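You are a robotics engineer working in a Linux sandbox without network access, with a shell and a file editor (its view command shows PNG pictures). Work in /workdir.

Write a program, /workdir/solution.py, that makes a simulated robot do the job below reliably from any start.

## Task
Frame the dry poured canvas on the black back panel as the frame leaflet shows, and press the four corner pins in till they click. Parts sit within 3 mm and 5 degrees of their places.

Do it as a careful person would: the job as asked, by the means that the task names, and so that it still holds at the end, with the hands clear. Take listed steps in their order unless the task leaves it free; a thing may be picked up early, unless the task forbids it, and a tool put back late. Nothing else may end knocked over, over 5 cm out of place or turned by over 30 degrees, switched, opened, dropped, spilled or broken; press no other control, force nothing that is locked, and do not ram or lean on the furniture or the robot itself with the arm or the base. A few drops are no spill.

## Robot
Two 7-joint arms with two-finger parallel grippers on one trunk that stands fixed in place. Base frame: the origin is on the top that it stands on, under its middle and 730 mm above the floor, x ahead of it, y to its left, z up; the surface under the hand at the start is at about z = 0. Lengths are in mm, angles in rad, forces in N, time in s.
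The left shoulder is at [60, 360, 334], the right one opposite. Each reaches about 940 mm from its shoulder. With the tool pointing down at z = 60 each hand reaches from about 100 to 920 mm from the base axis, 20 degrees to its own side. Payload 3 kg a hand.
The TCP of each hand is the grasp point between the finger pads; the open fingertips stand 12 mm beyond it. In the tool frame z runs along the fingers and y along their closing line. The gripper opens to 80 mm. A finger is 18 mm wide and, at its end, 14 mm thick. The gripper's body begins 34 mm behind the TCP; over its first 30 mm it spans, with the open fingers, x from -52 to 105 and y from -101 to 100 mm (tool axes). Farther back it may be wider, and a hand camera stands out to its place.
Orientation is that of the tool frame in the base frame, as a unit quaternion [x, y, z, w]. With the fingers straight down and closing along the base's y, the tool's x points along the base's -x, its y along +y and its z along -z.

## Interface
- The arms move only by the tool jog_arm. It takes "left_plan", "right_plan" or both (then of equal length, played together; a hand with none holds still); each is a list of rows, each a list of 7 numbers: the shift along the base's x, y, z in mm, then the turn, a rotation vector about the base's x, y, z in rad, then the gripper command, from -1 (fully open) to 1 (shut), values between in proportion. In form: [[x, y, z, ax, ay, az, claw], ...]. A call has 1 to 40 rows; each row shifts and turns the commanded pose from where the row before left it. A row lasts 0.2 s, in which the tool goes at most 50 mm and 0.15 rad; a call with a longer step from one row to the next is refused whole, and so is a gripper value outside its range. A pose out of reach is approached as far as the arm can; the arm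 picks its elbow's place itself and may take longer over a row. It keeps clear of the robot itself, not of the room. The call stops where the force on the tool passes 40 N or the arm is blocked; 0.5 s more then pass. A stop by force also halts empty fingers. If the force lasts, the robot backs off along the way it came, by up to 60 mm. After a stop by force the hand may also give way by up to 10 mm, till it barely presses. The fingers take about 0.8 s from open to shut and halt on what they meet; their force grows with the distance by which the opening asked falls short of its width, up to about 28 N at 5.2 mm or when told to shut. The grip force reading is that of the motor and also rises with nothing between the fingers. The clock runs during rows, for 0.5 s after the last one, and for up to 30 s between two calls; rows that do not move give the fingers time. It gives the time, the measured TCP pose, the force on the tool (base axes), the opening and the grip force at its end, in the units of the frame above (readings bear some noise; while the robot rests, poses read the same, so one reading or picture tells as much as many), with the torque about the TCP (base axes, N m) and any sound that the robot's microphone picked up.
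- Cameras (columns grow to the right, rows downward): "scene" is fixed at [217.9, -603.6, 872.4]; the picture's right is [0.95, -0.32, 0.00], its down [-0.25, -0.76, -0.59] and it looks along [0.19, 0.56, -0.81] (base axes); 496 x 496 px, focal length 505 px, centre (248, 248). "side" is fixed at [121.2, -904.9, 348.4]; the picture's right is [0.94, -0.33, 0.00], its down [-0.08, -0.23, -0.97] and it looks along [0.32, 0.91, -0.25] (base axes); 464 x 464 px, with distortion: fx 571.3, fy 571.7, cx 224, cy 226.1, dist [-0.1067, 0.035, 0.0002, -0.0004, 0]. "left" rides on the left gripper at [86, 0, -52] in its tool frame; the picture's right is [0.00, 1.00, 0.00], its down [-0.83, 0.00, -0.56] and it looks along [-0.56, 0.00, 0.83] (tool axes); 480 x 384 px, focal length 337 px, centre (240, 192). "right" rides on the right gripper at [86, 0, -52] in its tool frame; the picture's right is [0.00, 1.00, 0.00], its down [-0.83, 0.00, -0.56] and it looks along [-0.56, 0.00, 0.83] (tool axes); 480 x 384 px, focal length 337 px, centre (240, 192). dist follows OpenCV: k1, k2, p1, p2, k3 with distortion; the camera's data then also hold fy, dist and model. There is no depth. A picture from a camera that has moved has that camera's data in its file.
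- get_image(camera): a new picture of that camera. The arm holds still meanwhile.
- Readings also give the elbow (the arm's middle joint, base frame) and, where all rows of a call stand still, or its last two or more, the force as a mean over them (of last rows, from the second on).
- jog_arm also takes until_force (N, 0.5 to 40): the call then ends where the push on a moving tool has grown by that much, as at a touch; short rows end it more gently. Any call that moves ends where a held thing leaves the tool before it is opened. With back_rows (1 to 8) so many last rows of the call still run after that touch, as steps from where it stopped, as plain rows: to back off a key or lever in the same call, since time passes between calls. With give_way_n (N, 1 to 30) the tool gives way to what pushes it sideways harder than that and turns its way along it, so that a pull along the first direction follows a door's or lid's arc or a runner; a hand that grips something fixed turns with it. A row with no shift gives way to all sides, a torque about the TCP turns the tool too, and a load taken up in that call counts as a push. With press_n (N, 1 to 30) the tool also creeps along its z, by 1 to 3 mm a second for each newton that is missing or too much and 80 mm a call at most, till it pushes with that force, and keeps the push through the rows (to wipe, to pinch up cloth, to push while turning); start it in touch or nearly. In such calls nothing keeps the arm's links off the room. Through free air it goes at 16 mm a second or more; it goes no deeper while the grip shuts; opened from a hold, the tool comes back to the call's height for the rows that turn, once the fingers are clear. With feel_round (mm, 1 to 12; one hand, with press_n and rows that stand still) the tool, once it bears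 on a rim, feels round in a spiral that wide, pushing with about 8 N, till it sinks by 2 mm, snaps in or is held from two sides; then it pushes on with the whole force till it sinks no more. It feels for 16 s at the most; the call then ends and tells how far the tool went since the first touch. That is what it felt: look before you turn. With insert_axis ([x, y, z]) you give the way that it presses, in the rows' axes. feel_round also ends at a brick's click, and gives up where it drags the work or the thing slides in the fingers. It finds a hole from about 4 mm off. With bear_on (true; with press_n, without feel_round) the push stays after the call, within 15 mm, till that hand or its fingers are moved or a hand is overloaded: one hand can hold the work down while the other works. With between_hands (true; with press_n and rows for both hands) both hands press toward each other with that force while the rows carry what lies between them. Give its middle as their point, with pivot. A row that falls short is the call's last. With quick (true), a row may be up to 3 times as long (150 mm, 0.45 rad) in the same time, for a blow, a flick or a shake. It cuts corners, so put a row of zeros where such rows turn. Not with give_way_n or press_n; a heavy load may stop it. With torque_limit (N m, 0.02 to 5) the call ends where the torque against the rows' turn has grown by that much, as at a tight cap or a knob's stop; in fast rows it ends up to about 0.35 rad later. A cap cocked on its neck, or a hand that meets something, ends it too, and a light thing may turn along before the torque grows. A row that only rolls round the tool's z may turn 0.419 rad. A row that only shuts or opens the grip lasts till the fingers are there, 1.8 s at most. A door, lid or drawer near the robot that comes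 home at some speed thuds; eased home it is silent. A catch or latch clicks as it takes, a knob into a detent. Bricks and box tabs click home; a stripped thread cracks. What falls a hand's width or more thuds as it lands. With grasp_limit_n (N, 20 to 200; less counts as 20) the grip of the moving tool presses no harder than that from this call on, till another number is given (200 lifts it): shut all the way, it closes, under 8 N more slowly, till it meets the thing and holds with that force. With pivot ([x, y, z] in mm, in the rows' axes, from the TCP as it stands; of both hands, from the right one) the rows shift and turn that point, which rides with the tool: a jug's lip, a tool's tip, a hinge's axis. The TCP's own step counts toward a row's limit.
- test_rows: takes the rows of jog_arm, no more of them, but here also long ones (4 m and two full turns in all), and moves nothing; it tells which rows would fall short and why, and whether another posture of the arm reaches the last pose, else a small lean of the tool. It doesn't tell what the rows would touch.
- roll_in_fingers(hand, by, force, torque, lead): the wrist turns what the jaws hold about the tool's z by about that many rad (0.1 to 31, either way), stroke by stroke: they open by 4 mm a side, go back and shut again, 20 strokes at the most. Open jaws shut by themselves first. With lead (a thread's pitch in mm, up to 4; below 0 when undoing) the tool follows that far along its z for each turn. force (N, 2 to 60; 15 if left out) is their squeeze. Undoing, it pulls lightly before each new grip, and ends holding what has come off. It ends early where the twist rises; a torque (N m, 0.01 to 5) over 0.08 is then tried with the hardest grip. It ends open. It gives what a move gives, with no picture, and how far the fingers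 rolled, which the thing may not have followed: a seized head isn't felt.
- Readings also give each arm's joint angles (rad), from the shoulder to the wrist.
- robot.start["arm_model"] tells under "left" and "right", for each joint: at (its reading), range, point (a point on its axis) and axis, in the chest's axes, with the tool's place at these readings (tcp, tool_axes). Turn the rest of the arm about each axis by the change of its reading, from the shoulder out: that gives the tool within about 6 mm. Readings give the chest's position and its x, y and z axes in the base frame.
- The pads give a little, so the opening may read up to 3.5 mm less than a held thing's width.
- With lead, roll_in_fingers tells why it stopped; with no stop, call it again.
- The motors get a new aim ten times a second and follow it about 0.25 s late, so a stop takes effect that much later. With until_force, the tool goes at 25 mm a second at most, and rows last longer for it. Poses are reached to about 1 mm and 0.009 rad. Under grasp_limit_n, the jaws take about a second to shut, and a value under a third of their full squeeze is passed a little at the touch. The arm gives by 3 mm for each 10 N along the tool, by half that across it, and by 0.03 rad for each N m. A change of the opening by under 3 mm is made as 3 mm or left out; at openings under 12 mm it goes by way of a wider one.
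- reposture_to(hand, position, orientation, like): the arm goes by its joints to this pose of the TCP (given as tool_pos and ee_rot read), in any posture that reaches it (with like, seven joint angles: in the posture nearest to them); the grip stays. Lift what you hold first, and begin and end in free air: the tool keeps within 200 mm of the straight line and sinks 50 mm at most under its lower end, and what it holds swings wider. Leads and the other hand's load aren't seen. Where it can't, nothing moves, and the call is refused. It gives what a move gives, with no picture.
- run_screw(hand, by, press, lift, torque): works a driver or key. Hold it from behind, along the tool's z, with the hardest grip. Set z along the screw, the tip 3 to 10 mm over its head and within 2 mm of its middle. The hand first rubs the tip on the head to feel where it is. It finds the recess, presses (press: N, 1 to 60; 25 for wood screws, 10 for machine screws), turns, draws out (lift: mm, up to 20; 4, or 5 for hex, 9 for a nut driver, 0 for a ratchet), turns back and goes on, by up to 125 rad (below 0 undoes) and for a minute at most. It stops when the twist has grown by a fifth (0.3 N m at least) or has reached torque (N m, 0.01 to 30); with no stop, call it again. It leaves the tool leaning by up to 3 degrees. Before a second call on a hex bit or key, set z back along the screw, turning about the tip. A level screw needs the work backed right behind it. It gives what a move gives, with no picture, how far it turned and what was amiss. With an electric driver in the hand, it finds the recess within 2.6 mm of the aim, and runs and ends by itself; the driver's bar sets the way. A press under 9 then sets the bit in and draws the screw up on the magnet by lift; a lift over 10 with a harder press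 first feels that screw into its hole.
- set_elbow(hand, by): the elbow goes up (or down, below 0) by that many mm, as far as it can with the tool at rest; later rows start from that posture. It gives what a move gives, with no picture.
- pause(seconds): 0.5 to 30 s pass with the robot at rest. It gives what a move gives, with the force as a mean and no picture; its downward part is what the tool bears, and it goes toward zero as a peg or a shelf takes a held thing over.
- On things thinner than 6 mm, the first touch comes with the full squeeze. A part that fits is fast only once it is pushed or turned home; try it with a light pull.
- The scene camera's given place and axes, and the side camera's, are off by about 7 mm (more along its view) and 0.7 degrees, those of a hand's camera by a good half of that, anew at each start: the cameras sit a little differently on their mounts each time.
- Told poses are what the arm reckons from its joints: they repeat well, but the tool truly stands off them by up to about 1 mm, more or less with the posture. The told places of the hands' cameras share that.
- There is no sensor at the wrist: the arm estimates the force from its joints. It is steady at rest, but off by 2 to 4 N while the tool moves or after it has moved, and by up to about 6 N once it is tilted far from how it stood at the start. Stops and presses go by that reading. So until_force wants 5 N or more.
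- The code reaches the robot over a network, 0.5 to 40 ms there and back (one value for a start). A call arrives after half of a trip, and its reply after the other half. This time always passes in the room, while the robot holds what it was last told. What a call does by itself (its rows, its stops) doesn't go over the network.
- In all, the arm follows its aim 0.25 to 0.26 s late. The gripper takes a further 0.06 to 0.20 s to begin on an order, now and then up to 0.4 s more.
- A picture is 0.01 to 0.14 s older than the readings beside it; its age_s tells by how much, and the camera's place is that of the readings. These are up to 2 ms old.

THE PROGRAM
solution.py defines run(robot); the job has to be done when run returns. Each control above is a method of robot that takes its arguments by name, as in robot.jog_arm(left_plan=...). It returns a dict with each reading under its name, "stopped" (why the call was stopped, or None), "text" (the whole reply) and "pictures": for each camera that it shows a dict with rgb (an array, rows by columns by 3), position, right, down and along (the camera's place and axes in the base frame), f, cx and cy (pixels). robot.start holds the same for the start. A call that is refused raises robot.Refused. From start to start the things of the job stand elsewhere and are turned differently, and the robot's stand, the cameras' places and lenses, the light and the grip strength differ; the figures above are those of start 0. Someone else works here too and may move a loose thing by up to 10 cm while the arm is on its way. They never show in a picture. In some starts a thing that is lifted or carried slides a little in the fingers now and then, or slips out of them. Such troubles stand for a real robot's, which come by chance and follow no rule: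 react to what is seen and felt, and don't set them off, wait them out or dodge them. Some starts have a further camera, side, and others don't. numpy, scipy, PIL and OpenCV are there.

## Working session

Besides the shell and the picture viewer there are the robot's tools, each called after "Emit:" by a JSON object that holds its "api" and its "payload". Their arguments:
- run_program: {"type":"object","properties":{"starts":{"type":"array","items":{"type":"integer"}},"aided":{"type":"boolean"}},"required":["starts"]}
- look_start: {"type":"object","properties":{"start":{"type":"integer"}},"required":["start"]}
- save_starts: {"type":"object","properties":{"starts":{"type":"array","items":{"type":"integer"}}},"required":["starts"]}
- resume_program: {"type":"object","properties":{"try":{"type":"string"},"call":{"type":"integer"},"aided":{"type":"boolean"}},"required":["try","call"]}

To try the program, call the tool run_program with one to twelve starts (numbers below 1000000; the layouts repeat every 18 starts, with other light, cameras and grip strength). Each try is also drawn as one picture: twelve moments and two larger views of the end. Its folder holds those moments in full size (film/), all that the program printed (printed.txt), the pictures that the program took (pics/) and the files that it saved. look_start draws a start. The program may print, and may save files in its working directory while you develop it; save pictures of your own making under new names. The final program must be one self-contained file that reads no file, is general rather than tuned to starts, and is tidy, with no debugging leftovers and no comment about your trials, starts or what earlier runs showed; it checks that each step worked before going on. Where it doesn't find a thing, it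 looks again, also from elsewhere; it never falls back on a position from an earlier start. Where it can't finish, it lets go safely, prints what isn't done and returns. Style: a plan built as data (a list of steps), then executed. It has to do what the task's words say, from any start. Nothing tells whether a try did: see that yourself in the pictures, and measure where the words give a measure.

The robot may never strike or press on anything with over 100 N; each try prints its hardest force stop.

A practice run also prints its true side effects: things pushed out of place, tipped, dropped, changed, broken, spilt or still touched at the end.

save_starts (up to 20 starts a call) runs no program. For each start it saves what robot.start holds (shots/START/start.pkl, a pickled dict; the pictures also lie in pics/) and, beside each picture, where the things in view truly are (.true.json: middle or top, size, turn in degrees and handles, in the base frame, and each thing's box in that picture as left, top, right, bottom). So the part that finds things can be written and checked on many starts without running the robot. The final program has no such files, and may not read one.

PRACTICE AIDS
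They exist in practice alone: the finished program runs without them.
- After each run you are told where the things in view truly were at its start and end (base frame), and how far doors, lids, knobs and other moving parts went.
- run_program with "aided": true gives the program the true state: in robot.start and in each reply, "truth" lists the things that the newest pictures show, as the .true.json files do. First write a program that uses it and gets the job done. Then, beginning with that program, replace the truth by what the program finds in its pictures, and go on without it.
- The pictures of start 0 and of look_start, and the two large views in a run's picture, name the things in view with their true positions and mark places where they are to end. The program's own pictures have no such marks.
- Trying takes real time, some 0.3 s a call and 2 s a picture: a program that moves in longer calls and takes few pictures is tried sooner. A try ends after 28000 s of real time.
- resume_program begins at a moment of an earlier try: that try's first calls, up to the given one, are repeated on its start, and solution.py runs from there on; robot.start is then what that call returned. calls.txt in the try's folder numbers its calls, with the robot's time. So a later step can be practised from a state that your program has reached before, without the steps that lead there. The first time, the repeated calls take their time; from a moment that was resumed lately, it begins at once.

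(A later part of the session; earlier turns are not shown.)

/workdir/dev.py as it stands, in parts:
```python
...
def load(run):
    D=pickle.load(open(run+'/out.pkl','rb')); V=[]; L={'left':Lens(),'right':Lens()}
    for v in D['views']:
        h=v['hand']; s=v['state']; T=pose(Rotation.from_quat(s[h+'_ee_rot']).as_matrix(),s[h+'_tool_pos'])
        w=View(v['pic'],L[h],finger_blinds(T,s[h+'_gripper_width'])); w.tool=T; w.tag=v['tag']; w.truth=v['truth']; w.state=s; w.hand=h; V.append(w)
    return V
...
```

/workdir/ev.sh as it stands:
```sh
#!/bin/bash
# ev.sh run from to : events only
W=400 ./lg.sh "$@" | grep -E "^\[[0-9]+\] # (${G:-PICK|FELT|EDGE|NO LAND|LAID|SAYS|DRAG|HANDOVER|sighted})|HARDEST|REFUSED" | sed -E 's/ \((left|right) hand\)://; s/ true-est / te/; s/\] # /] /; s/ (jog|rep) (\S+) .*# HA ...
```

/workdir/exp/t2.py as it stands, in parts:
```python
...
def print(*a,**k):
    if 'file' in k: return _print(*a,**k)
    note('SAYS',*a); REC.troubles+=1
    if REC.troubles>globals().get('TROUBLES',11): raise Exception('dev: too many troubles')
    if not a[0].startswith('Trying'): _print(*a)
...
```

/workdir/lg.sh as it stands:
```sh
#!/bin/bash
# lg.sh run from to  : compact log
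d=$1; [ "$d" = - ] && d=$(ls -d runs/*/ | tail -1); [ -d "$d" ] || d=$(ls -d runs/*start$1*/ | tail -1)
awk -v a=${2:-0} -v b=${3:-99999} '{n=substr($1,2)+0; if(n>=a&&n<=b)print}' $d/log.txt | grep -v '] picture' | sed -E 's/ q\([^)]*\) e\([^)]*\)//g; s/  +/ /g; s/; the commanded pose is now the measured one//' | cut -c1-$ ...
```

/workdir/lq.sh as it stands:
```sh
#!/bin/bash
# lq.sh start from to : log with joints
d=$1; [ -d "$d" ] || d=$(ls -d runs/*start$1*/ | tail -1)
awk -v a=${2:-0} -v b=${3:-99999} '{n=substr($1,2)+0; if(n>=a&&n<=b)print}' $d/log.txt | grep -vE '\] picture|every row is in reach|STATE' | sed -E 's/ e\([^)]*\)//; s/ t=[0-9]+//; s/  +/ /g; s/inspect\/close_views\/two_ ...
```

Emit:
{"api": "run_program", "payload": {"starts": [367,376,377,371,375,360], "aided": true}}

```text
start 367: the program ran to its end; ended at 1145 s after 815 calls; force stops 0; side effects: none; picture: runs/040_start367/film.png
truly, at the start (base frame, mm): canvas spacer middle [243.0, -232.0, 25.0], turned -90.0 degrees; canvas spacer middle [188.0, -232.0, 25.0], turned -90.0 degrees; dry poured canvas middle [363.0, -232.0, 51.0], turned -90.0 degrees; lower frame rail middle [364.0, 181.0, 29.0], turned -177.0 degrees; upper frame rail middle [342.0, 274.0, 29.0], turned 174.0 degrees; lower frame rail middle [303.0, 329.0, 29.0], turned 0.0 degrees; upper frame rail middle [303.0, 387.0, 29.0], turned 0.0 degrees; corner pin middle [181.0, -87.0, 17.0], turned 148.0 degrees; corner pin middle [157.0, 10.0, 15.0], turned 154.0 degrees; corner pin middle [147.0, -227.0, 12.0], turned -152.0 degrees; corner pin middle [455.0, -58.0, 12.0], turned 40.0 degrees; frame leaflet middle [595.0, 41.0, 133.0], turned -90.0 degrees; yellow paint shirt middle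 [319.0, 571.0, 36.0], its own corners (two of the hem, then the upper outer ends) [[323.0, 492.0, 5.0], [315.0, 564.0, 5.0], [417.0, 620.0, 5.0], [242.0, 516.0, 5.0]], the middle of its top edge [342.0, 655.0, 9.0], 20% lying open; laundry tray middle [328.0, 568.0, 25.0], turned 0.0 degrees; back panel middle [303.0, 48.0, 21.0], turned -90.0 degrees; framing board middle [303.0, 48.0, 28.0], turned -90.0 degrees
truly, at the end (base frame, mm): canvas spacer middle [341.0, 49.0, 34.0], turned -90.0 degrees; canvas spacer middle [263.0, 48.0, 34.0], turned 90.0 degrees; dry poured canvas middle [302.0, 48.0, 46.0], turned -90.0 degrees; lower frame rail middle [392.0, 49.0, 38.0], turned -90.0 degrees; upper frame rail middle [302.0, 139.0, 38.0], turned -180.0 degrees; lower frame rail middle [212.0, 49.0, 38.0], turned -90.0 degrees; upper frame rail middle [302.0, -42.0, 38.0], turned 0.0 degrees; corner pin middle [392.0, 139.0, 40.0], turned -75.0 degrees; corner pin middle [212.0, -42.0, 39.0], turned -179.0 degrees; corner pin middle [392.0, -41.0, 40.0], turned -45.0 degrees; corner pin middle [212.0, 138.0, 40.0], turned 53.0 degrees
The canvas is framed.

start 376: the program ran to its end; ended at 993 s after 671 calls; force stops 0; side effects: none; picture: runs/040_start376/film.png
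truly, at the start (base frame, mm): canvas spacer middle [293.0, -232.0, 25.0], turned -90.0 degrees; canvas spacer middle [218.0, -217.0, 25.0], turned 88.0 degrees; dry poured canvas middle [413.0, -232.0, 51.0], turned -90.0 degrees; lower frame rail middle [336.0, 183.0, 29.0], turned -3.0 degrees; upper frame rail middle [375.0, 279.0, 29.0], turned 175.0 degrees; lower frame rail middle [353.0, 329.0, 29.0], turned 0.0 degrees; upper frame rail middle [443.0, 413.0, 29.0], turned -175.0 degrees; corner pin middle [496.0, -129.0, 17.0], turned 18.0 degrees; corner pin middle [287.0, -337.0, 12.0], turned -92.0 degrees; corner pin middle [229.0, 121.0, 17.0], turned 94.0 degrees; corner pin middle [509.0, 13.0, 12.0], turned -27.0 degrees; frame leaflet middle [647.0, 48.0, 133.0], turned -90.0 degrees; yellow paint shirt middle [369.0, 571.0, 36.0], its own corners (two of the hem, then the upper outer ends) [[373.0, 492.0, 5.0], [365.0, 564.0, 5.0], [467.0, 620.0, 5.0], [292.0, 516.0, 5.0]], the middle of its top edge [392.0, 655.0, 9.0], 20% lying open
truly, at the end (base frame, mm): canvas spacer middle [393.0, 48.0, 34.0], turned -89.0 degrees; canvas spacer middle [315.0, 47.0, 34.0], turned -90.0 degrees; dry poured canvas middle [354.0, 47.0, 46.0], turned -89.0 degrees; lower frame rail middle [444.0, 48.0, 38.0], turned 90.0 degrees; upper frame rail middle [354.0, -42.0, 38.0], turned 0.0 degrees; lower frame rail middle [264.0, 48.0, 38.0], turned -90.0 degrees; upper frame rail middle [353.0, 138.0, 38.0], turned -180.0 degrees; corner pin middle [264.0, 138.0, 40.0], turned 28.0 degrees; corner pin middle [444.0, 138.0, 40.0], turned 19.0 degrees; corner pin middle [264.0, -42.0, 39.0], turned -180.0 degrees; corner pin middle [444.0, -42.0, 40.0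], turned -83.0 degrees
The canvas is framed.

start 377: the program ran to its end; ended at 1259 s after 867 calls; force stops 0; side effects: none; picture: runs/040_start377/film.png
truly, at the start (base frame, mm): canvas spacer middle [242.0, -340.0, 25.0], turned 77.0 degrees; canvas spacer middle [188.0, -332.0, 25.0], turned -90.0 degrees; dry poured canvas middle [363.0, -332.0, 51.0], turned -90.0 degrees; lower frame rail middle [364.0, 86.0, 29.0], turned 179.0 degrees; upper frame rail middle [234.0, 135.0, 29.0], turned -4.0 degrees; lower frame rail middle [263.0, 216.0, 29.0], turned -4.0 degrees; upper frame rail middle [355.0, 293.0, 29.0], turned -175.0 degrees; corner pin middle [196.0, -186.0, 17.0], turned 169.0 degrees; corner pin middle [161.0, -47.0, 16.0], turned 173.0 degrees; corner pin middle [297.0, -190.0, 17.0], turned -109.0 degrees; corner pin middle [176.0, -107.0, 17.0], turned -103.0 degrees; frame leaflet middle [586.0, -25.0, 133.0], turned -89.0 degrees; folded purple paint shirt middle [289.0, -557.0, 31.0], turned -89.0 degrees; folded teal paint shirt middle [288.0, -565.0, 10.0], turned -91.0 degrees; framing board middle [303.0, -52.0, 28.0], turned -90.0 degrees; back panel middle [303.0, -52.0, 21.0], turned -90.0 degrees
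truly, at the end (base frame, mm): canvas spacer middle [341.0, -52.0, 34.0], turned 90.0 degrees; canvas spacer middle [263.0, -52.0, 34.0], turned 90.0 degrees; dry poured canvas middle [302.0, -52.0, 46.0], turned -90.0 degrees; lower frame rail middle [392.0, -52.0, 38.0], turned -90.0 degrees; upper frame rail middle [302.0, -142.0, 38.0], turned 0.0 degrees; lower frame rail middle [212.0, -52.0, 38.0], turned 90.0 degrees; upper frame rail middle [302.0, 38.0, 38.0], turned -180.0 degrees; corner pin middle [392.0, -142.0, 40.0], turned 46.0 degrees; corner pin middle [212.0, 38.0, 40.0], turned 15.0 degrees; corner pin middle [212.0, -142.0, 40.0], turned -89.0 degrees
The canvas is framed.

start 371: the program ran to its end; ended at 1301 s after 922 calls; force stops 0; side effects: none; picture: runs/040_start371/film.png
truly, at the start (base frame, mm): canvas spacer middle [243.0, -282.0, 25.0], turned -90.0 degrees; canvas spacer middle [188.0, -282.0, 25.0], turned -90.0 degrees; dry poured canvas middle [363.0, -282.0, 51.0], turned -90.0 degrees; lower frame rail middle [303.0, 163.0, 29.0], turned 0.0 degrees; upper frame rail middle [303.0, 221.0, 29.0], turned 0.0 degrees; lower frame rail middle [303.0, 279.0, 29.0], turned 0.0 degrees; upper frame rail middle [303.0, 337.0, 29.0], turned 0.0 degrees; corner pin middle [446.0, 10.0, 16.0], turned 30.0 degrees; corner pin middle [140.0, -242.0, 5.0], turned 173.0 degrees; corner pin middle [231.0, -120.0, 17.0], turned 47.0 degrees; corner pin middle [378.0, -160.0, 40.0], turned -90.0 degrees; frame leaflet middle [592.0, -27.0, 133.0], turned -90.0 degrees; back panel middle [303.0, -2.0, 21.0], turned -90.0 degrees; framing board middle [303.0, -2.0, 28.0], turned -90.0 degrees; folded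 purple paint shirt middle [289.0, -507.0, 31.0], turned -89.0 degrees
truly, at the end (base frame, mm): canvas spacer middle [342.0, -2.0, 34.0], turned -90.0 degrees; canvas spacer middle [264.0, -3.0, 34.0], turned 91.0 degrees; dry poured canvas middle [304.0, -3.0, 46.0], turned -90.0 degrees; lower frame rail middle [393.0, -2.0, 38.0], turned 91.0 degrees; upper frame rail middle [302.0, 88.0, 38.0], turned 1.0 degrees; lower frame rail middle [213.0, -3.0, 38.0], turned -89.0 degrees; upper frame rail middle [303.0, -92.0, 38.0], turned 1.0 degrees; corner pin middle [212.0, 87.0, 40.0], turned 16.0 degrees; corner pin middle [214.0, -93.0, 40.0], turned 2.0 degrees; corner pin middle [392.0, 88.0, 40.0], turned -75.0 degrees; corner pin middle [394.0, -92.0, 40.0], turned -26.0 degrees
The canvas is framed.

start 375: the program ran to its end; ended at 1304 s after 920 calls; force stops 0; side effects: none; picture: runs/040_start375/film.png
truly, at the start (base frame, mm): canvas spacer middle [293.0, -332.0, 25.0], turned -90.0 degrees; canvas spacer middle [238.0, -332.0, 25.0], turned -90.0 degrees; dry poured canvas middle [413.0, -332.0, 51.0], turned -90.0 degrees; lower frame rail middle [373.0, 122.0, 29.0], turned -1.0 degrees; upper frame rail middle [353.0, 171.0, 29.0], turned 0.0 degrees; lower frame rail middle [353.0, 229.0, 29.0], turned 0.0 degrees; upper frame rail middle [353.0, 287.0, 29.0], turned 0.0 degrees; corner pin middle [273.0, -438.0, 12.0], turned -88.0 degrees; corner pin middle [223.0, -172.0, 17.0], turned 148.0 degrees; corner pin middle [170.0, -319.0, 5.0], turned -17.0 degrees; corner pin middle [489.0, -87.0, 17.0], turned -26.0 degrees; frame leaflet middle [611.0, -137.0, 133.0], turned -90.0 degrees; back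 panel middle [353.0, -52.0, 21.0], turned -90.0 degrees; folded purple paint shirt middle [339.0, -557.0, 31.0], turned -89.0 degrees; framing board middle [353.0, -52.0, 28.0], turned -90.0 degrees; folded teal paint shirt middle [338.0, -565.0, 10.0], turned -91.0 degrees
truly, at the end (base frame, mm): canvas spacer middle [391.0, -51.0, 34.0], turned -90.0 degrees; canvas spacer middle [314.0, -52.0, 34.0], turned 90.0 degrees; dry poured canvas middle [352.0, -52.0, 46.0], turned -90.0 degrees; lower frame rail middle [443.0, -50.0, 38.0], turned -89.0 degrees; upper frame rail middle [354.0, -142.0, 38.0], turned 1.0 degrees; lower frame rail middle [263.0, -52.0, 38.0], turned 91.0 degrees; upper frame rail middle [352.0, 39.0, 38.0], turned 1.0 degrees; corner pin middle [264.0, -143.0, 39.0], turned -101.0 degrees; corner pin middle [442.0, 39.0, 40.0], turned 104.0 degrees; corner pin middle [444.0, -141.0, 40.0], turned -151.0 degrees; corner pin middle [262.0, 37.0, 40.0], turned 89.0 degrees
The canvas is framed.

start 360: the program ran to its end; ended at 1188 s after 829 calls; force stops 0; side effects: none; picture: runs/040_start360/film.png
truly, at the start (base frame, mm): canvas spacer middle [195.0, -199.0, 13.0], turned 92.0 degrees; canvas spacer middle [284.0, -343.0, 25.0], turned 58.0 degrees; dry poured canvas middle [413.0, -332.0, 51.0], turned -90.0 degrees; lower frame rail middle [274.0, 75.0, 29.0], turned -3.0 degrees; upper frame rail middle [493.0, 4.0, 29.0], turned -88.0 degrees; lower frame rail middle [301.0, 228.0, 29.0], turned -8.0 degrees; upper frame rail middle [353.0, 287.0, 29.0], turned 0.0 degrees; corner pin middle [416.0, -170.0, 17.0], turned 110.0 degrees; corner pin middle [476.0, -137.0, 17.0], turned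 29.0 degrees; corner pin middle [198.0, -11.0, 13.0], turned -163.0 degrees; corner pin middle [304.0, -180.0, 17.0], turned 139.0 degrees; folded purple paint shirt middle [339.0, -557.0, 31.0], turned -89.0 degrees; frame leaflet middle [631.0, -71.0, 133.0], turned -88.0 degrees; folded teal paint shirt middle [338.0, -565.0, 10.0], turned -91.0 degrees; back panel middle [353.0, -52.0, 21.0], turned -90.0 degrees; framing board middle [353.0, -52.0, 28.0], turned -90.0 degrees
truly, at the end (base frame, mm): canvas spacer middle [313.0, -52.0, 34.0], turned 90.0 degrees; canvas spacer middle [391.0, -51.0, 34.0], turned 90.0 degrees; dry poured canvas middle [352.0, -52.0, 46.0], turned -90.0 degrees; lower frame rail middle [262.0, -52.0, 38.0], turned -90.0 degrees; upper frame rail middle [353.0, 39.0, 38.0], turned 0.0 degrees; lower frame rail middle [442.0, -51.0, 38.0], turned -90.0 degrees; upper frame rail middle [352.0, -142.0, 38.0], turned 0.0 degrees; corner pin middle [262.0, 38.0, 40.0], turned 30.0 degrees; corner pin middle [442.0, -142.0, 40.0], turned -90.0 degrees; corner pin middle [262.0, -142.0, 39.0], turned -61.0 degrees; corner pin middle [442.0, 38.0, 39.0], turned 76.0 degrees
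The canvas is framed.
```

```bash
cd /workdir; for s in 367 376 377 371 375 360; do echo == $s; G='SAYS|DRAG|NO LAND|END|FELT.*False|EDGE None' W=130 ./ev.sh $s | grep -v REFUSED; done; ./lq.sh 377 840 870 | grep -E "press_pin" | cut -c1-110 | tail -8
```

```text
== 367
[131] SAYS Trying again: the spacer has been moved.
[177] NO LANDING
[179] NO LANDING
[814] SAYS The canvas is framed.
[814] END cpu 241 real 1038
== 376
[436] SAYS Trying again: the left arm stopped short (stopped in row 4 the held thing left the tool).
[671] SAYS The canvas is framed.
[671] END cpu 217 real 926
== 377
[84] SAYS Trying again: the left arm stopped short (out of reach).
[104] SAYS Trying again: the spacer has been moved.
[183] DRAG spacer [-113.8 -280.4 24.5] [array([ 0., 45.]), array([ 7., 19.]), array([ 7., -19.])]
[188] SAYS Trying again: there is no way to take the spacer.
[199] DRAG spacer [-114.3 -280.5 24.3] [array([ 0., 45.]), array([ 7., 19.]), array([ 0., 20.])]
[204] SAYS Trying again: there is no way to take the spacer.
[225] SAYS Trying again: the left arm stopped short (out of reach).
[864] SAYS The canvas is framed.
[864] END cpu 264 real 1087
== 371
[274] DRAG sweep [-163.2 -238.7 5.1]
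[277] DRAG stroke left way [-9. 48.] ends [[306.0, -253.0, 62.0], [119.0, -287.0, 0.0]]
[325] DRAG swept True
[388] DRAG sweep [ -73.3 -118.4 17.7]
[388] DRAG swept False
[390] DRAG slide shove pin [ -73.3 -118.4 17.7] [-74. -13.] left [ -36.6 -122.4 19.7] z [ 0. -0. -1.] y [1. 0.2 0. ]
[920] SAYS The canvas is framed.
[920] END cpu 267 real 1129
== 375
[77] SAYS Trying again: the spacer has been moved.
[154] DRAG spacer [ -39. -302.2 24.4] [array([ -7., -19.]), array([-16., 42.]), array([-7., 19.])]
[159] DRAG slide drag spacer [ -39. -302.2 24.4] [ -7. -19.] left [ -39.4 -265.2 33.9] z [-0. -0. -1.] y [ 0.5 -0.9 0. ]
[365] DRAG sweep [-183.3 -267.7 4.9]
[371] DRAG stroke left way [ 20. 113.] ends [[334.0, -390.0, 62.0], [146.0, -357.0, 0.0]]
[419] DRAG swept True
[917] SAYS The canvas is framed.
[917] END cpu 260 real 1110
== 360
[364] SAYS Trying again: the right arm has no clear way.
[827] SAYS The canvas is framed.
[827] END cpu 239 real 1064
[852] rep press_pin/pass_to/swing L0 p(211.6 -158.3 108.9) F(-3.3 0.5 0.9) w0.0 q(1.0 0.6 0.4 1.8 -0.2 1.3 -1.
[853] rep press_pin/pass_to/swing L0 p(273.4 -142.7 131.7) F(-2.0 -0.2 0.5) w0.0 q(1.2 0.3 -0.0 2.2 0.0 0.6 -0
[854] jog press_pin/pass_to L1 p(272.7 -141.3 130.6) F(-1.4 -0.7 0.8) w0.0 q(1.2 0.3 -0.0 2.2 0.0 0.6 -0.9) 
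[855] rep press_pin/pass_to/swing L0 p(212.8 -142.1 120.7) F(-2.3 -1.9 0.6) w0.0 q(1.3 0.3 -0.0 2.3 0.0 0.5 -0
[856] jog press_pin/pass_to L1 p(213.1 -141.7 121.7) F(-2.4 -1.6 1.5) w0.0 q(1.3 0.3 -0.0 2.3 0.0 0.5 -0.8) 
[857] jog press_pin/touch {'until_force': 6} L18 p(213.5 -142.1 88.0) F(-2.0 0.1 3.0) w0.0 q(1.3 0.4 -0.0 2.3 
[858] jog press_pin/touch {'until_force': 18} L16 p(213.5 -142.8 76.1) F(-3.2 -0.4 2.0) w0.0 q(1.3 0.4 -0.0 2.
[859] jog press_pin L5 p(213.1 -141.4 121.2) F(-2.8 -0.4 2.0) w0.0 q(1.3 0.3 -0.0 2.3 0.0 0.5 -0.8) 
```

View /workdir/runs/040_start377/film.png

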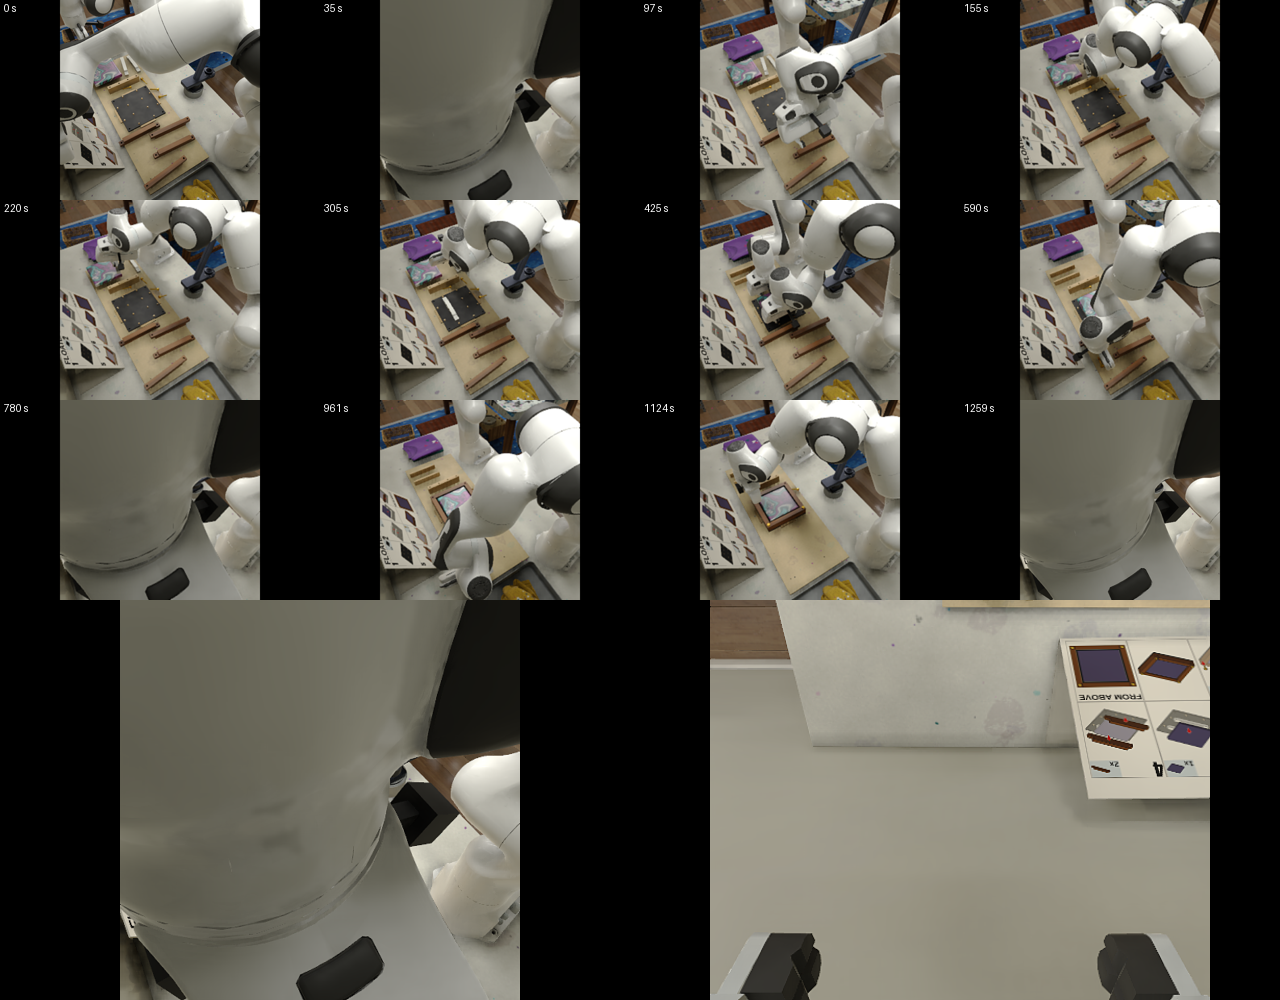

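```bash
cd /workdir && grep -nE "press_pin/touch" runs/040_start377/log.txt | cut -c1-200 | sed -E 's/q\([^)]*\)//; s/ e\([^)]*\)//' ; python3 - <<'EOF'
import pickle
D=pickle.load(open('/workdir/runs/040_start377/out.pkl','rb'))
for v in D['views'][-3:]:
    print(v['n'],[(t['centre'],t.get('tilt')) for t in v['truth'] if 'pin' in t['name']])
EOF
./lq.sh 377 64 240 | grep -E '#|stopped|REFUSED|take|slide' | cut -c1-160 | head -90
```

```text
824:[687] jog press_pin/touch {'until_force': 6} t=1001 L18 p(213.9 37.6 90.2) F(-0.7 -0.7 1.7) w0.0  stopped in row 12 (left hand): the force on the too
825:[688] jog press_pin/touch {'until_force': 18} t=1004 L17 p(213.8 37.6 76.1) F(-1.5 -0.4 2.9) w0.0  # HEARD snap stopped in row 15 (left hand): the fo
875:[729] jog press_pin/touch {'until_force': 6} t=1064 L18 p(393.8 37.4 88.8) F(-2.2 -1.5 0.6) w0.0  stopped in row 13 (left hand): the force on the tool
876:[730] jog press_pin/touch {'until_force': 18} t=1068 L16 p(394.1 37.1 76.1) F(-2.3 0.6 2.4) w0.0  # HEARD snap stopped in row 14 (left hand): the forc
924:[769] jog press_pin/touch {'until_force': 6} t=1124 L18 p(393.6 -142.9 88.8) F(-5.0 -0.4 2.0) w0.0  stopped in row 13 (left hand): the force on the to
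925:[770] jog press_pin/touch {'until_force': 18} t=1128 L16 p(393.8 -143.0 76.1) F(-2.2 -1.5 2.4) w0.0  # HEARD snap stopped in row 16 (left hand): the f
1029:[857] jog press_pin/touch {'until_force': 6} t=1248 L18 p(213.5 -142.1 88.0) F(-2.0 0.1 3.0) w0.0  stopped in row 13 (left hand): the force on the t
1030:[858] jog press_pin/touch {'until_force': 18} t=1251 L16 p(213.5 -142.8 76.1) F(-3.2 -0.4 2.0) w0.0  # HEARD snap stopped in row 15 (left hand): the
828 [([392.0, -142.0, 39.0], 0), ([212.0, 38.0, 40.0], 0), ([392.0, 38.0, 40.0], 0), ([364.0, 148.0, 18.0], 83)]
834 [([392.0, -142.0, 39.0], 0), ([212.0, 38.0, 40.0], 0), ([392.0, 38.0, 40.0], 0), ([364.0, 148.0, 54.0], 83)]
843 [([392.0, -142.0, 39.0], 0), ([212.0, 38.0, 40.0], 0), ([392.0, 38.0, 40.0], 0), ([212.0, -142.0, 100.0], 0)]
[64] # sighted canvas 0.78 [ 61.2 -280.4 50.4] up 1.00
[64] # sighted upper rail 0.90 [ 51.4 344.7 28.3] up 1.00
[64] # sighted lower rail 0.88 [-40.6 267.5 28.9] up 1.00
[64] # sighted lower rail 0.88 [ 60.6 137.4 29.8] up 1.00
[64] # sighted upper rail 0.86 [-69.5 186.5 28.9] up 1.00
[64] # sighted spacer 0.86 [-114.1 -279.4 24.5] up 1.00
[64] # sighted spacer 0.82 [ -60.3 -287.6 24.5] up 1.00
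[64] # sighted pin 0.82 [-142.5 5.4 15.1] up 0.33
[64] # sighted pin 0.81 [-106.4 -133.6 18.1] up 0.16
[64] # sighted pin 0.78 [ -5.6 -137.9 16.8] up 0.10
[64] # sighted pin 0.70 [-127. -55. 17.4] up 0.11
[75] # inspect spacer 0.89 [-0.9 0.1 -0.1 0.5 0.1 -0.2] te[-0.2 0.2 0.6] tilt 0 at [-114.2 -280.3 24.4] misfit 290.2
[76] # PICK spacer [-114.2 -280.3 24.4] L7.8(o59/p-30 k0 d0.3)
[77] jog take/set_gap L3 p(220.7 -304.1 149.6) F(-0.8 -1.3 1.2) w36.2 q(1.2 0.6 0.0 1.8 0.9 0.7 1.3) 
[78] rep take/pass_to/swing L0 p(268.1 -267.9 105.4) F(-1.8 -1.9 -0.8) w36.2 q(1.1 0.6 0.2 2.0 0.3 0.4 -1.1) 
[79] rep take/pass_to/swing L0 p(238.4 -267.0 112.8) F(-3.5 -3.4 -0.5) w36.2 q(0.8 0.6 0.4 2.1 -0.3 -0.0 -3.3) 
[80] jog take/pass_to L1 p(238.6 -267.0 112.8) F(-3.4 -3.3 -0.7) w36.2 q(0.8 0.6 0.4 2.1 -0.3 -0.0 -3.3) 
[81] rep take/pass_to/swing L0 p(188.6 -266.9 63.2) F(-2.1 -1.3 1.8) w36.2 q(1.1 0.7 0.2 2.1 -0.3 -0.2 -3.2) 
[82] jog take/pass_to L1 p(188.4 -266.9 62.0) F(-2.0 -1.6 2.1) w36.2 q(1.1 0.7 0.2 2.1 -0.3 -0.2 -3.2) 
[83] # last_look spacer 0.85 [-0. 1.2 -0. -0. 0. 0. ] te[1. 0.2 0.5] tilt 0
[84] jog take L2 p(188.4 -267.3 56.3) F(-2.7 -2.0 2.8) w36.2 q(1.1 0.7 0.2 2.1 -0.3 -0.2 -3.2) 
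[84] # SAYS Trying again: the left arm stopped short (out of reach).
[97] # inspect spacer 0.81 [-0.3 -0.3 0.2 -1.4 -0. -0.1] te[-0.3 0.1 0.4] tilt 0 at [ -60.1 -288. 24.6] misfit 292.4
[98] # PICK spacer [ -60.1 -288. 24.6] L7.4(o17/p-30 k10 d0.2)
[99] jog take/set_gap L3 p(275.9 -280.9 138.2) F(-1.3 -1.4 1.1) w26.9 q(1.2 0.6 0.1 1.8 0.3 0.6 -1.1) 
[100] rep take/pass_to/swing L0 p(245.5 -317.5 153.7) F(-2.5 -1.6 0.4) w26.9 q(0.9 0.6 0.3 2.0 -0.4 0.1 -3.5) 
[101] jog take/pass_to L1 p(245.5 -316.8 153.6) F(-2.1 -1.8 0.0) w26.9 q(0.9 0.6 0.3 2.0 -0.4 0.1 -3.5) 
[102] rep take/pass_to/swing L0 p(245.4 -317.6 73.8) F(-1.5 -3.5 -0.3) w26.9 q(1.0 0.8 0.2 1.9 -0.4 -0.1 -3.4) 
[103] jog take/pass_to L1 p(246.0 -316.5 73.6) F(-1.7 -3.4 0.1) w26.9 q(1.0 0.8 0.2 1.9 -0.4 -0.1 -3.4) 
[104] # last_look spacer 0.05 [-2.1 -0. -0. -0. 0. 1.7] te[-1.9 38.1 0.4] tilt 0
[104] # SAYS Trying again: the spacer has been moved.
[125] # sighted spacer 0.89 [ -61.7 -251.7 25.1] up 1.00
[138] # inspect spacer 0.81 [ 0. 0.2 -0.3 -1.3 0.5 -0.1] te[-0.6 -0.3 0.2] tilt 0 at [ -61.9 -251.7 24.8] misfit 256.2
[139] # PICK spacer [ -61.9 -251.7 24.8] L4.0(o37/p0 k10 d0.0)
[140] jog take/set_gap L3 p(292.4 -260.4 138.8) F(-0.6 -0.8 1.3) w33.6 q(1.1 0.6 0.1 1.8 0.3 0.7 -1.5) 
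[141] rep take/pass_to/swing L0 p(298.2 -267.2 120.8) F(-1.5 -0.8 0.2) w33.6 q(1.2 0.6 0.0 1.8 -0.3 0.6 -0.4) 
[142] jog take/pass_to L1 p(298.0 -267.2 120.5) F(-1.6 -0.9 0.3) w33.6 q(1.2 0.6 0.0 1.8 -0.3 0.6 -0.4) 
[143] rep take/pass_to/swing L0 p(248.2 -267.1 71.0) F(-1.1 -1.8 -0.3) w33.6 q(1.3 0.7 0.0 1.9 -0.3 0.6 -0.3) 
[144] jog take/pass_to L1 p(247.8 -267.0 69.8) F(-1.1 -2.2 -0.2) w33.6 q(1.3 0.7 0.0 1.9 -0.3 0.6 -0.3) 
[145] # last_look spacer 0.67 [-0. 0.3 -0. -0. -0. 0.1] te[-0.3 -0.3 0.2] tilt 0
[146] jog take L2 p(247.2 -267.7 55.1) F(0.4 -1.5 1.7) w33.6 q(1.3 0.7 0.0 1.8 -0.3 0.5 -0.2) 
[147] jog take/touch {'until_force': 8} L5 p(246.7 -267.7 40.4) F(0.0 -1.3 3.1) w33.6 q(1.3 0.7 0.0 1.8 -0.3 0.5 -0.2) 
[148] jog take/set_gap L3 p(247.1 -267.9 43.2) F(0.1 -2.1 5.0) w18.2 q(1.3 0.7 0.0 1.8 -0.3 0.5 -0.2) 
[149] jog take/touch {'until_force': 18} L4 p(246.8 -267.6 52.5) F(-2.5 -1.5 -0.1) w18.2 q(1.3 0.7 0.0 1.8 -0.3 0.5 -0.2) 
[150] jog take L4 p(247.3 -267.0 78.2) F(-0.1 -1.1 -0.6) w18.2 q(1.3 0.6 0.0 1.9 -0.3 0.6 -0.3) 
[151] # look_at_load spacer 0.60 [ 0.2 -0.4 0.4 2.3 1.7 0.5] te[-1. 0.1 -3.2] tilt 5
[158] # look_at_load spacer 0.56 [ 0.3 0.1 -1. -0. -1.5 0. ] te[-1.3 -0.6 -2. ] tilt 3
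[161] # FELT spacer True [] end [-0.7 -0.7 2.6] depth 3.0
[162] jog seat/lower_bar/touch {'until_force': 9} L4 p(342.0 -17.0 51.9) F(-1.4 -2.9 1.0) w18.2 q(0.9 0.4 0.0 2.5 -0.2 0.3 -0.5) stopped in row 4: TOUCH
[162] # LOWERED True drop 0.0
[172] # inspect spacer 0.80 [-0.8 1.3 0.7 -0.2 0.1 -0.7] te[ 0.1 0.2 -0.2] tilt 0 at [38.7 -0.8 34.2] misfit 2.6
[181] # inspect spacer 0.87 [-0.1 -1.5 0. -0.2 0. 0. ] te[-0.6 0.3 0.5] tilt 0 at [-113.8 -280.4 24.5] misfit 290.2
[183] # DRAG spacer [-113.8 -280.4 24.5] [array([ 0., 45.]), array([ 7., 19.]), array([ 7., -19.])]
[184] test drag/best_slide/within_reach/reaches/verdict left hand would fall short: row 3, 4, 5 (row 3: the arm would meet the robot's body; short by 14.0 mm an
[185] test drag/best_slide/within_reach/reaches/verdict left hand would fall short: row 3, 4, 5 (row 3: the arm would meet the robot's body; short by 14.0 mm an
[186] test drag/best_slide/within_reach/reaches/verdict left hand would fall short: row 3, 4, 5 (row 3: the arm would meet the robot's body; short by 14.0 mm an
[187] test drag/best_slide/within_reach/reaches/verdict left hand would fall short: row 3, 4, 5 (row 3: the arm would meet the robot's body; short by 14.0 mm an
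[188] test drag/best_slide/within_reach/reaches/verdict left hand would fall short: row 3, 4, 5 (row 3: the arm would meet the robot's body; short by 14.0 mm an
[188] # SAYS Trying again: there is no way to take the spacer.
[198] # inspect spacer 0.80 [-0.1 0.4 -0.2 0. 0. -0. ] te[-0.1 0.4 0.7] tilt 0 at [-114.3 -280.5 24.3] misfit 290.4
[199] # DRAG spacer [-114.3 -280.5 24.3] [array([ 0., 45.]), array([ 7., 19.]), array([ 0., 20.])]
[200] test drag/best_slide/within_reach/reaches/verdict left hand would fall short: row 3, 4 (row 3: the arm would meet the robot's body; short by 27.0 mm and 0
[201] test drag/best_slide/within_reach/reaches/verdict left hand would fall short: row 3, 4 (row 3: the arm would meet the robot's body; short by 27.0 mm and 0
[202] test drag/best_slide/within_reach/reaches/verdict left hand would fall short: row 3, 4 (row 3: the arm would meet the robot's body; short by 27.0 mm and 0
[203] test drag/best_slide/within_reach/reaches/verdict left hand would fall short: row 3, 4 (row 3: the arm would meet the robot's body; short by 27.0 mm and 0
[204] test drag/best_slide/within_reach/reaches/verdict left hand would fall short: row 3, 4 (row 3: the arm would meet the robot's body; short by 27.0 mm and 0
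[204] # SAYS Trying again: there is no way to take the spacer.
[207] reposture_to insp/pass_to/swing REFUSED it found no way there; nothing moved [ 240. -289. 138.] [ 1.3 0.6 0. 1.8 0.4 0.7 -1.5]
[215] # inspect spacer 0.88 [ 0.2 -0.6 0.4 -0.6 0.1 -0. ] te[-0.7 0.2 0.3] tilt 0 at [-113.7 -280.3 24.7] misfit 290.0
[216] # PICK spacer [-113.7 -280.3 24.7] L9.2(o59/p-30 k0 d0.3)
[217] jog take/set_gap L3 p(229.1 -332.0 150.2) F(-1.8 -1.5 0.2) w36.2 q(1.2 0.9 -0.0 1.2 0.6 1.3 1.0) 
[218] jog take/pass_to L2 p(229.7 -331.9 200.5) F(0.2 -1.6 -0.3) w36.2 q(1.2 0.8 -0.0 1.2 0.6 1.4 1.0) 
[219] rep take/pass_to/swing L0 p(294.4 -299.1 114.5) F(-1.6 -0.8 -0.2) w36.2 q(1.0 0.7 0.2 1.7 0.1 0.7 -1.2) 
[220] rep take/pass_to/swing L0 p(239.4 -266.7 112.5) F(-1.0 -2.9 0.4) w36.2 q(0.9 0.6 0.4 2.1 -0.3 -0.0 -3.3) 
[221] jog take/pass_to L1 p(239.5 -266.8 113.6) F(-1.1 -2.8 0.0) w36.2 q(0.9 0.6 0.4 2.1 -0.3 -0.0 -3.3) 
[222] rep take/pass_to/swing L0 p(189.6 -266.4 62.8) F(-0.3 -2.0 1.4) w36.2 q(1.1 0.7 0.2 2.1 -0.3 -0.2 -3.2) 
[223] jog take/pass_to L1 p(188.9 -267.3 62.6) F(-0.5 -1.4 1.2) w36.2 q(1.1 0.7 0.2 2.1 -0.3 -0.2 -3.2) 
[224] # last_look spacer 0.87 [-0.1 1.5 -0. -0. 0. 0. ] te[0.8 0.3 0.3] tilt 0
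[225] jog take L3 p(188.9 -267.3 61.8) F(0.1 -1.5 0.6) w36.2 q(1.1 0.7 0.2 2.1 -0.3 -0.2 -3.2) 
[225] # SAYS Trying again: the left arm stopped short (out of reach).
[238] # inspect spacer 0.93 [ 0.2 -1.1 -0.4 0.8 -0. -0. ] te[-0.3 0.1 0.7] tilt 0 at [-114.1 -280.2 24.3] misfit 290.1
[239] # PICK spacer [-114.1 -280.2 24.3] L13.8(o59/p-30 k0 d0.3)
[240] jog take/set_gap L3 p(253.9 -332.3 138.4) F(-0.9 -0.8 -0.4) w36.2 q(1.2 0.8 0.1 1.4 0.2 1.1 -2.0) 
```

```bash
cd /workdir && ./lq.sh 377 239 262 | cut -c1-160; grep -E "^\[(84|184|185|200|225)\]" runs/040_start377/log.txt | cut -c1-700; cat exp/rec.py
```

```text
[239] test first_within_reach/within_reach/reaches/verdict left hand would fall short: row 2, 3 (row 2: the arm would meet the robot's body; short by 37.0 mm an
[239] # PICK spacer [-114.1 -280.2 24.3] L13.8(o59/p-30 k0 d0.3)
[240] jog take/set_gap L3 p(253.9 -332.3 138.4) F(-0.9 -0.8 -0.4) w36.2 q(1.2 0.8 0.1 1.4 0.2 1.1 -2.0) 
[241] rep take/pass_to/swing L0 p(281.0 -305.2 102.5) F(-0.7 -1.5 0.7) w36.2 q(1.0 0.7 0.2 1.8 -0.0 0.5 -2.7) 
[242] rep take/pass_to/swing L0 p(238.8 -266.6 112.2) F(-2.3 -3.0 0.1) w36.2 q(0.9 0.6 0.4 2.1 -0.3 -0.0 -3.3) 
[243] jog take/pass_to L1 p(238.9 -266.8 112.7) F(-2.8 -2.4 0.9) w36.2 q(0.9 0.6 0.4 2.1 -0.3 -0.0 -3.3) 
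[244] rep take/pass_to/swing L0 p(188.8 -266.9 62.8) F(-2.3 -1.0 1.7) w36.2 q(1.1 0.7 0.2 2.1 -0.3 -0.2 -3.2) 
[245] jog take/pass_to L1 p(188.8 -266.9 62.8) F(-1.9 -0.9 2.0) w36.2 q(1.1 0.7 0.2 2.1 -0.3 -0.2 -3.2) 
[246] # last_look spacer 0.89 [-0.1 1.4 -0. -0. 0. 0. ] te[1.1 0.2 0.7] tilt 0
[247] jog take L3 p(187.7 -266.1 51.7) F(-0.4 -1.6 1.2) w36.2 q(1.1 0.7 0.2 2.1 -0.2 -0.2 -3.2) 
[248] jog take/touch {'until_force': 8} L5 p(188.1 -266.2 39.8) F(-1.1 -2.6 1.1) w36.2 q(1.1 0.7 0.2 2.1 -0.3 -0.2 -3.2) 
[249] jog take/set_gap L3 p(188.1 -266.2 39.7) F(-1.2 -2.7 1.1) w19.2 q(1.1 0.7 0.2 2.1 -0.3 -0.2 -3.2) 
[250] jog take/touch {'until_force': 18} L4 p(187.9 -266.2 51.7) F(-1.2 -2.9 -0.7) w19.2 q(1.1 0.7 0.2 2.1 -0.3 -0.2 -3.2) 
[251] jog take L4 p(187.9 -266.2 76.6) F(-0.3 -2.4 -0.9) w19.2 q(1.1 0.6 0.2 2.2 -0.3 -0.1 -3.2) 
[252] # look_at_load spacer 0.79 [ 0.6 0.8 -1.2 -0.7 -1.2 -0.3] te[ 1. -0.4 1.2] tilt 0
[253] test seat/best_landing/within_reach/reaches/verdict left hand would fall short: row 2, 3, 4, 5, 6 (row 2: joint 2, 7 at its end (1 is at the shoulder); sh
[254] rep seat/pass_to/swing L0 p(257.0 -266.5 241.6) F(-1.7 -1.3 1.0) w19.2 q(0.6 0.3 0.6 2.1 -0.0 0.2 -3.5) 
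[255] jog seat/pass_to L1 p(257.7 -266.7 241.3) F(-2.1 -0.5 0.9) w19.2 q(0.6 0.3 0.6 2.1 -0.0 0.2 -3.5) 
[256] rep seat/pass_to/swing L0 p(251.5 -204.6 182.4) F(-0.5 -1.6 -0.5) w19.2 q(0.9 0.4 0.3 2.0 -0.1 0.8 -1.9) 
[257] rep seat/pass_to/swing L0 p(262.2 -117.8 197.3) F(-0.7 -1.4 -0.2) w19.2 q(1.2 0.4 0.0 1.9 -0.2 1.4 -0.2) 
[258] jog seat/pass_to L1 p(262.6 -117.8 198.8) F(-0.9 -0.6 -0.2) w19.2 q(1.2 0.4 0.0 1.9 -0.2 1.4 -0.3) 
[259] rep seat/pass_to/swing L0 p(263.3 -117.6 77.6) F(-1.9 -0.3 -2.0) w19.2 q(1.2 0.6 0.0 1.9 -0.2 1.2 -0.2) 
[260] jog seat/pass_to L1 p(261.7 -117.8 77.9) F(-0.7 -0.6 -0.5) w19.2 q(1.2 0.6 0.0 1.9 -0.2 1.2 -0.2) 
[261] # look_at_load spacer 0.74 [ 0.7 -0.1 0.2 0.3 -0.1 -0. ] te[-0.5 0.7 0.5] tilt 1
[84] jog take  t=123 L2 p(188.4 -267.3 56.3) F(-2.7 -2.0 2.8) w36.2 q(1.1 0.7 0.2 2.1 -0.3 -0.2 -3.2) e(163 117 526) 
[84] # SAYS Trying again: the left arm stopped short (out of reach).
[184] test drag/best_slide/within_reach/reaches/verdict left hand would fall short: row 3, 4, 5 (row 3: the arm would meet the robot's body; short by 14.0 mm and 0.332 rad; no clear posture reaches the last pose from here; it does with the tool turned by [-0.192, 0.052, 0.157] rad about the base axes)
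[185] test drag/best_slide/within_reach/reaches/verdict left hand would fall short: row 3, 4, 5 (row 3: the arm would meet the robot's body; short by 14.0 mm and 0.332 rad; no clear posture reaches the last pose from here; it does with the tool turned by [-0.192, 0.052, 0.157] rad about the base axes)
[200] test drag/best_slide/within_reach/reaches/verdict left hand would fall short: row 3, 4 (row 3: the arm would meet the robot's body; short by 27.0 mm and 0.332 rad; no clear posture reaches the last pose from here; it does with the tool turned by [-0.192, 0.052, 0.157] rad about the base axes)
[225] jog take  t=300 L3 p(188.9 -267.3 61.8) F(0.1 -1.5 0.6) w36.2 q(1.1 0.7 0.2 2.1 -0.3 -0.2 -3.2) e(159 118 530) 
[225] # SAYS Trying again: the left arm stopped short (out of reach).


import pickle, time, traceback, sys
class Rec:
    """dev only: logs every call, keeps every picture"""
    def __init__(s, robot):
        s.r=robot; s.start=robot.start; s.Refused=robot.Refused; s.st=dict(robot.start); s.views=[]; s.n=0; s.troubles=0; s.hp=None; s.log=open('log.txt','w'); s.t0=time.time()
        global REC; REC=s
    def p(s,*a): print(f'[{s.n}]',*a,file=s.log,flush=True)
    def who(s):
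        f=sys._getframe(2); names=[]
        while f and f.f_code.co_name not in('run','real_run'):
            if f.f_code.co_name not in('drive','move','<listcomp>','<lambda>','<genexpr>','<dictcomp>','g','act','persist','assemble','advance','go','travel','look'): names.append(f.f_code.co_name)
            f=f.f_back
        return '/'.join(names[::-1])
    def __getattr__(s,name):
        def call(**k):
            s.n+=1; who=s.who()
            if time.time()-s.t0>globals().get('BUDGET',3000): raise Exception('dev: out of time')
            try: r=getattr(s.r,name)(**k)
            except s.Refused as e: s.n-=1; s.p(name,who,'REFUSED',e,np.round(k.get('position',0)),np.round(k.get('like',0),2)); raise
            if name=='get_image':
                h=k['camera']; pic=dict(r['pictures'][h]); pic['rgb']=np.asarray(pic['rgb'],np.uint8)
                s.views.append(dict(tag=who,n=s.n,hand=h,pic=pic,state={a:b for a,b in s.st.items() if a not in('text','pictures','truth','arm_model')},truth=r.get('truth')))
                s.p('picture',len(s.views)-1,who,h)
            elif name=='test_rows': s.p('test',who,r['text'][:300].replace('\n',' '))
            else:
                s.st.update(r); hs=[h for h in('left','right') if h+'_plan' in k or k.get('hand')==h]
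                snd=['# HEARD '+str(r['heard'])] if 'heard' in r else []
                hp=r.get('hardest press of base, trunk or arm so far')
                if hp!=s.hp: snd.append('# HARDEST %s'%hp); s.hp=hp
                f=lambda v,d=1:' '.join(f'{x:.{d}f}' for x in v)
                s.p(name[:3],who,{a:b for a,b in k.items() if a in('until_force','press_n','feel_round')} or '','t=%.0f'%r['t'],*[f"{h[0].upper()}{len(k.get(h+'_plan',[]))} p({f(r[h+'_tool_pos'])}) F({f(r[h+'_contact_force'])}) w{r[h+'_gripper_width']} q({f(r[h+'_joint angles'],1)}) e({f(r[h+'_elbow'],0)})" for h in hs],*snd,r['stopped'] or '')
            return r
        return call
    def save(s,**k): pickle.dump(dict(views=s.views,start=s.start,**k),open('out.pkl','wb'))
def note(*a): REC.p('#',*a)
np.set_printoptions(precision=1,suppress=True,linewidth=200)
```

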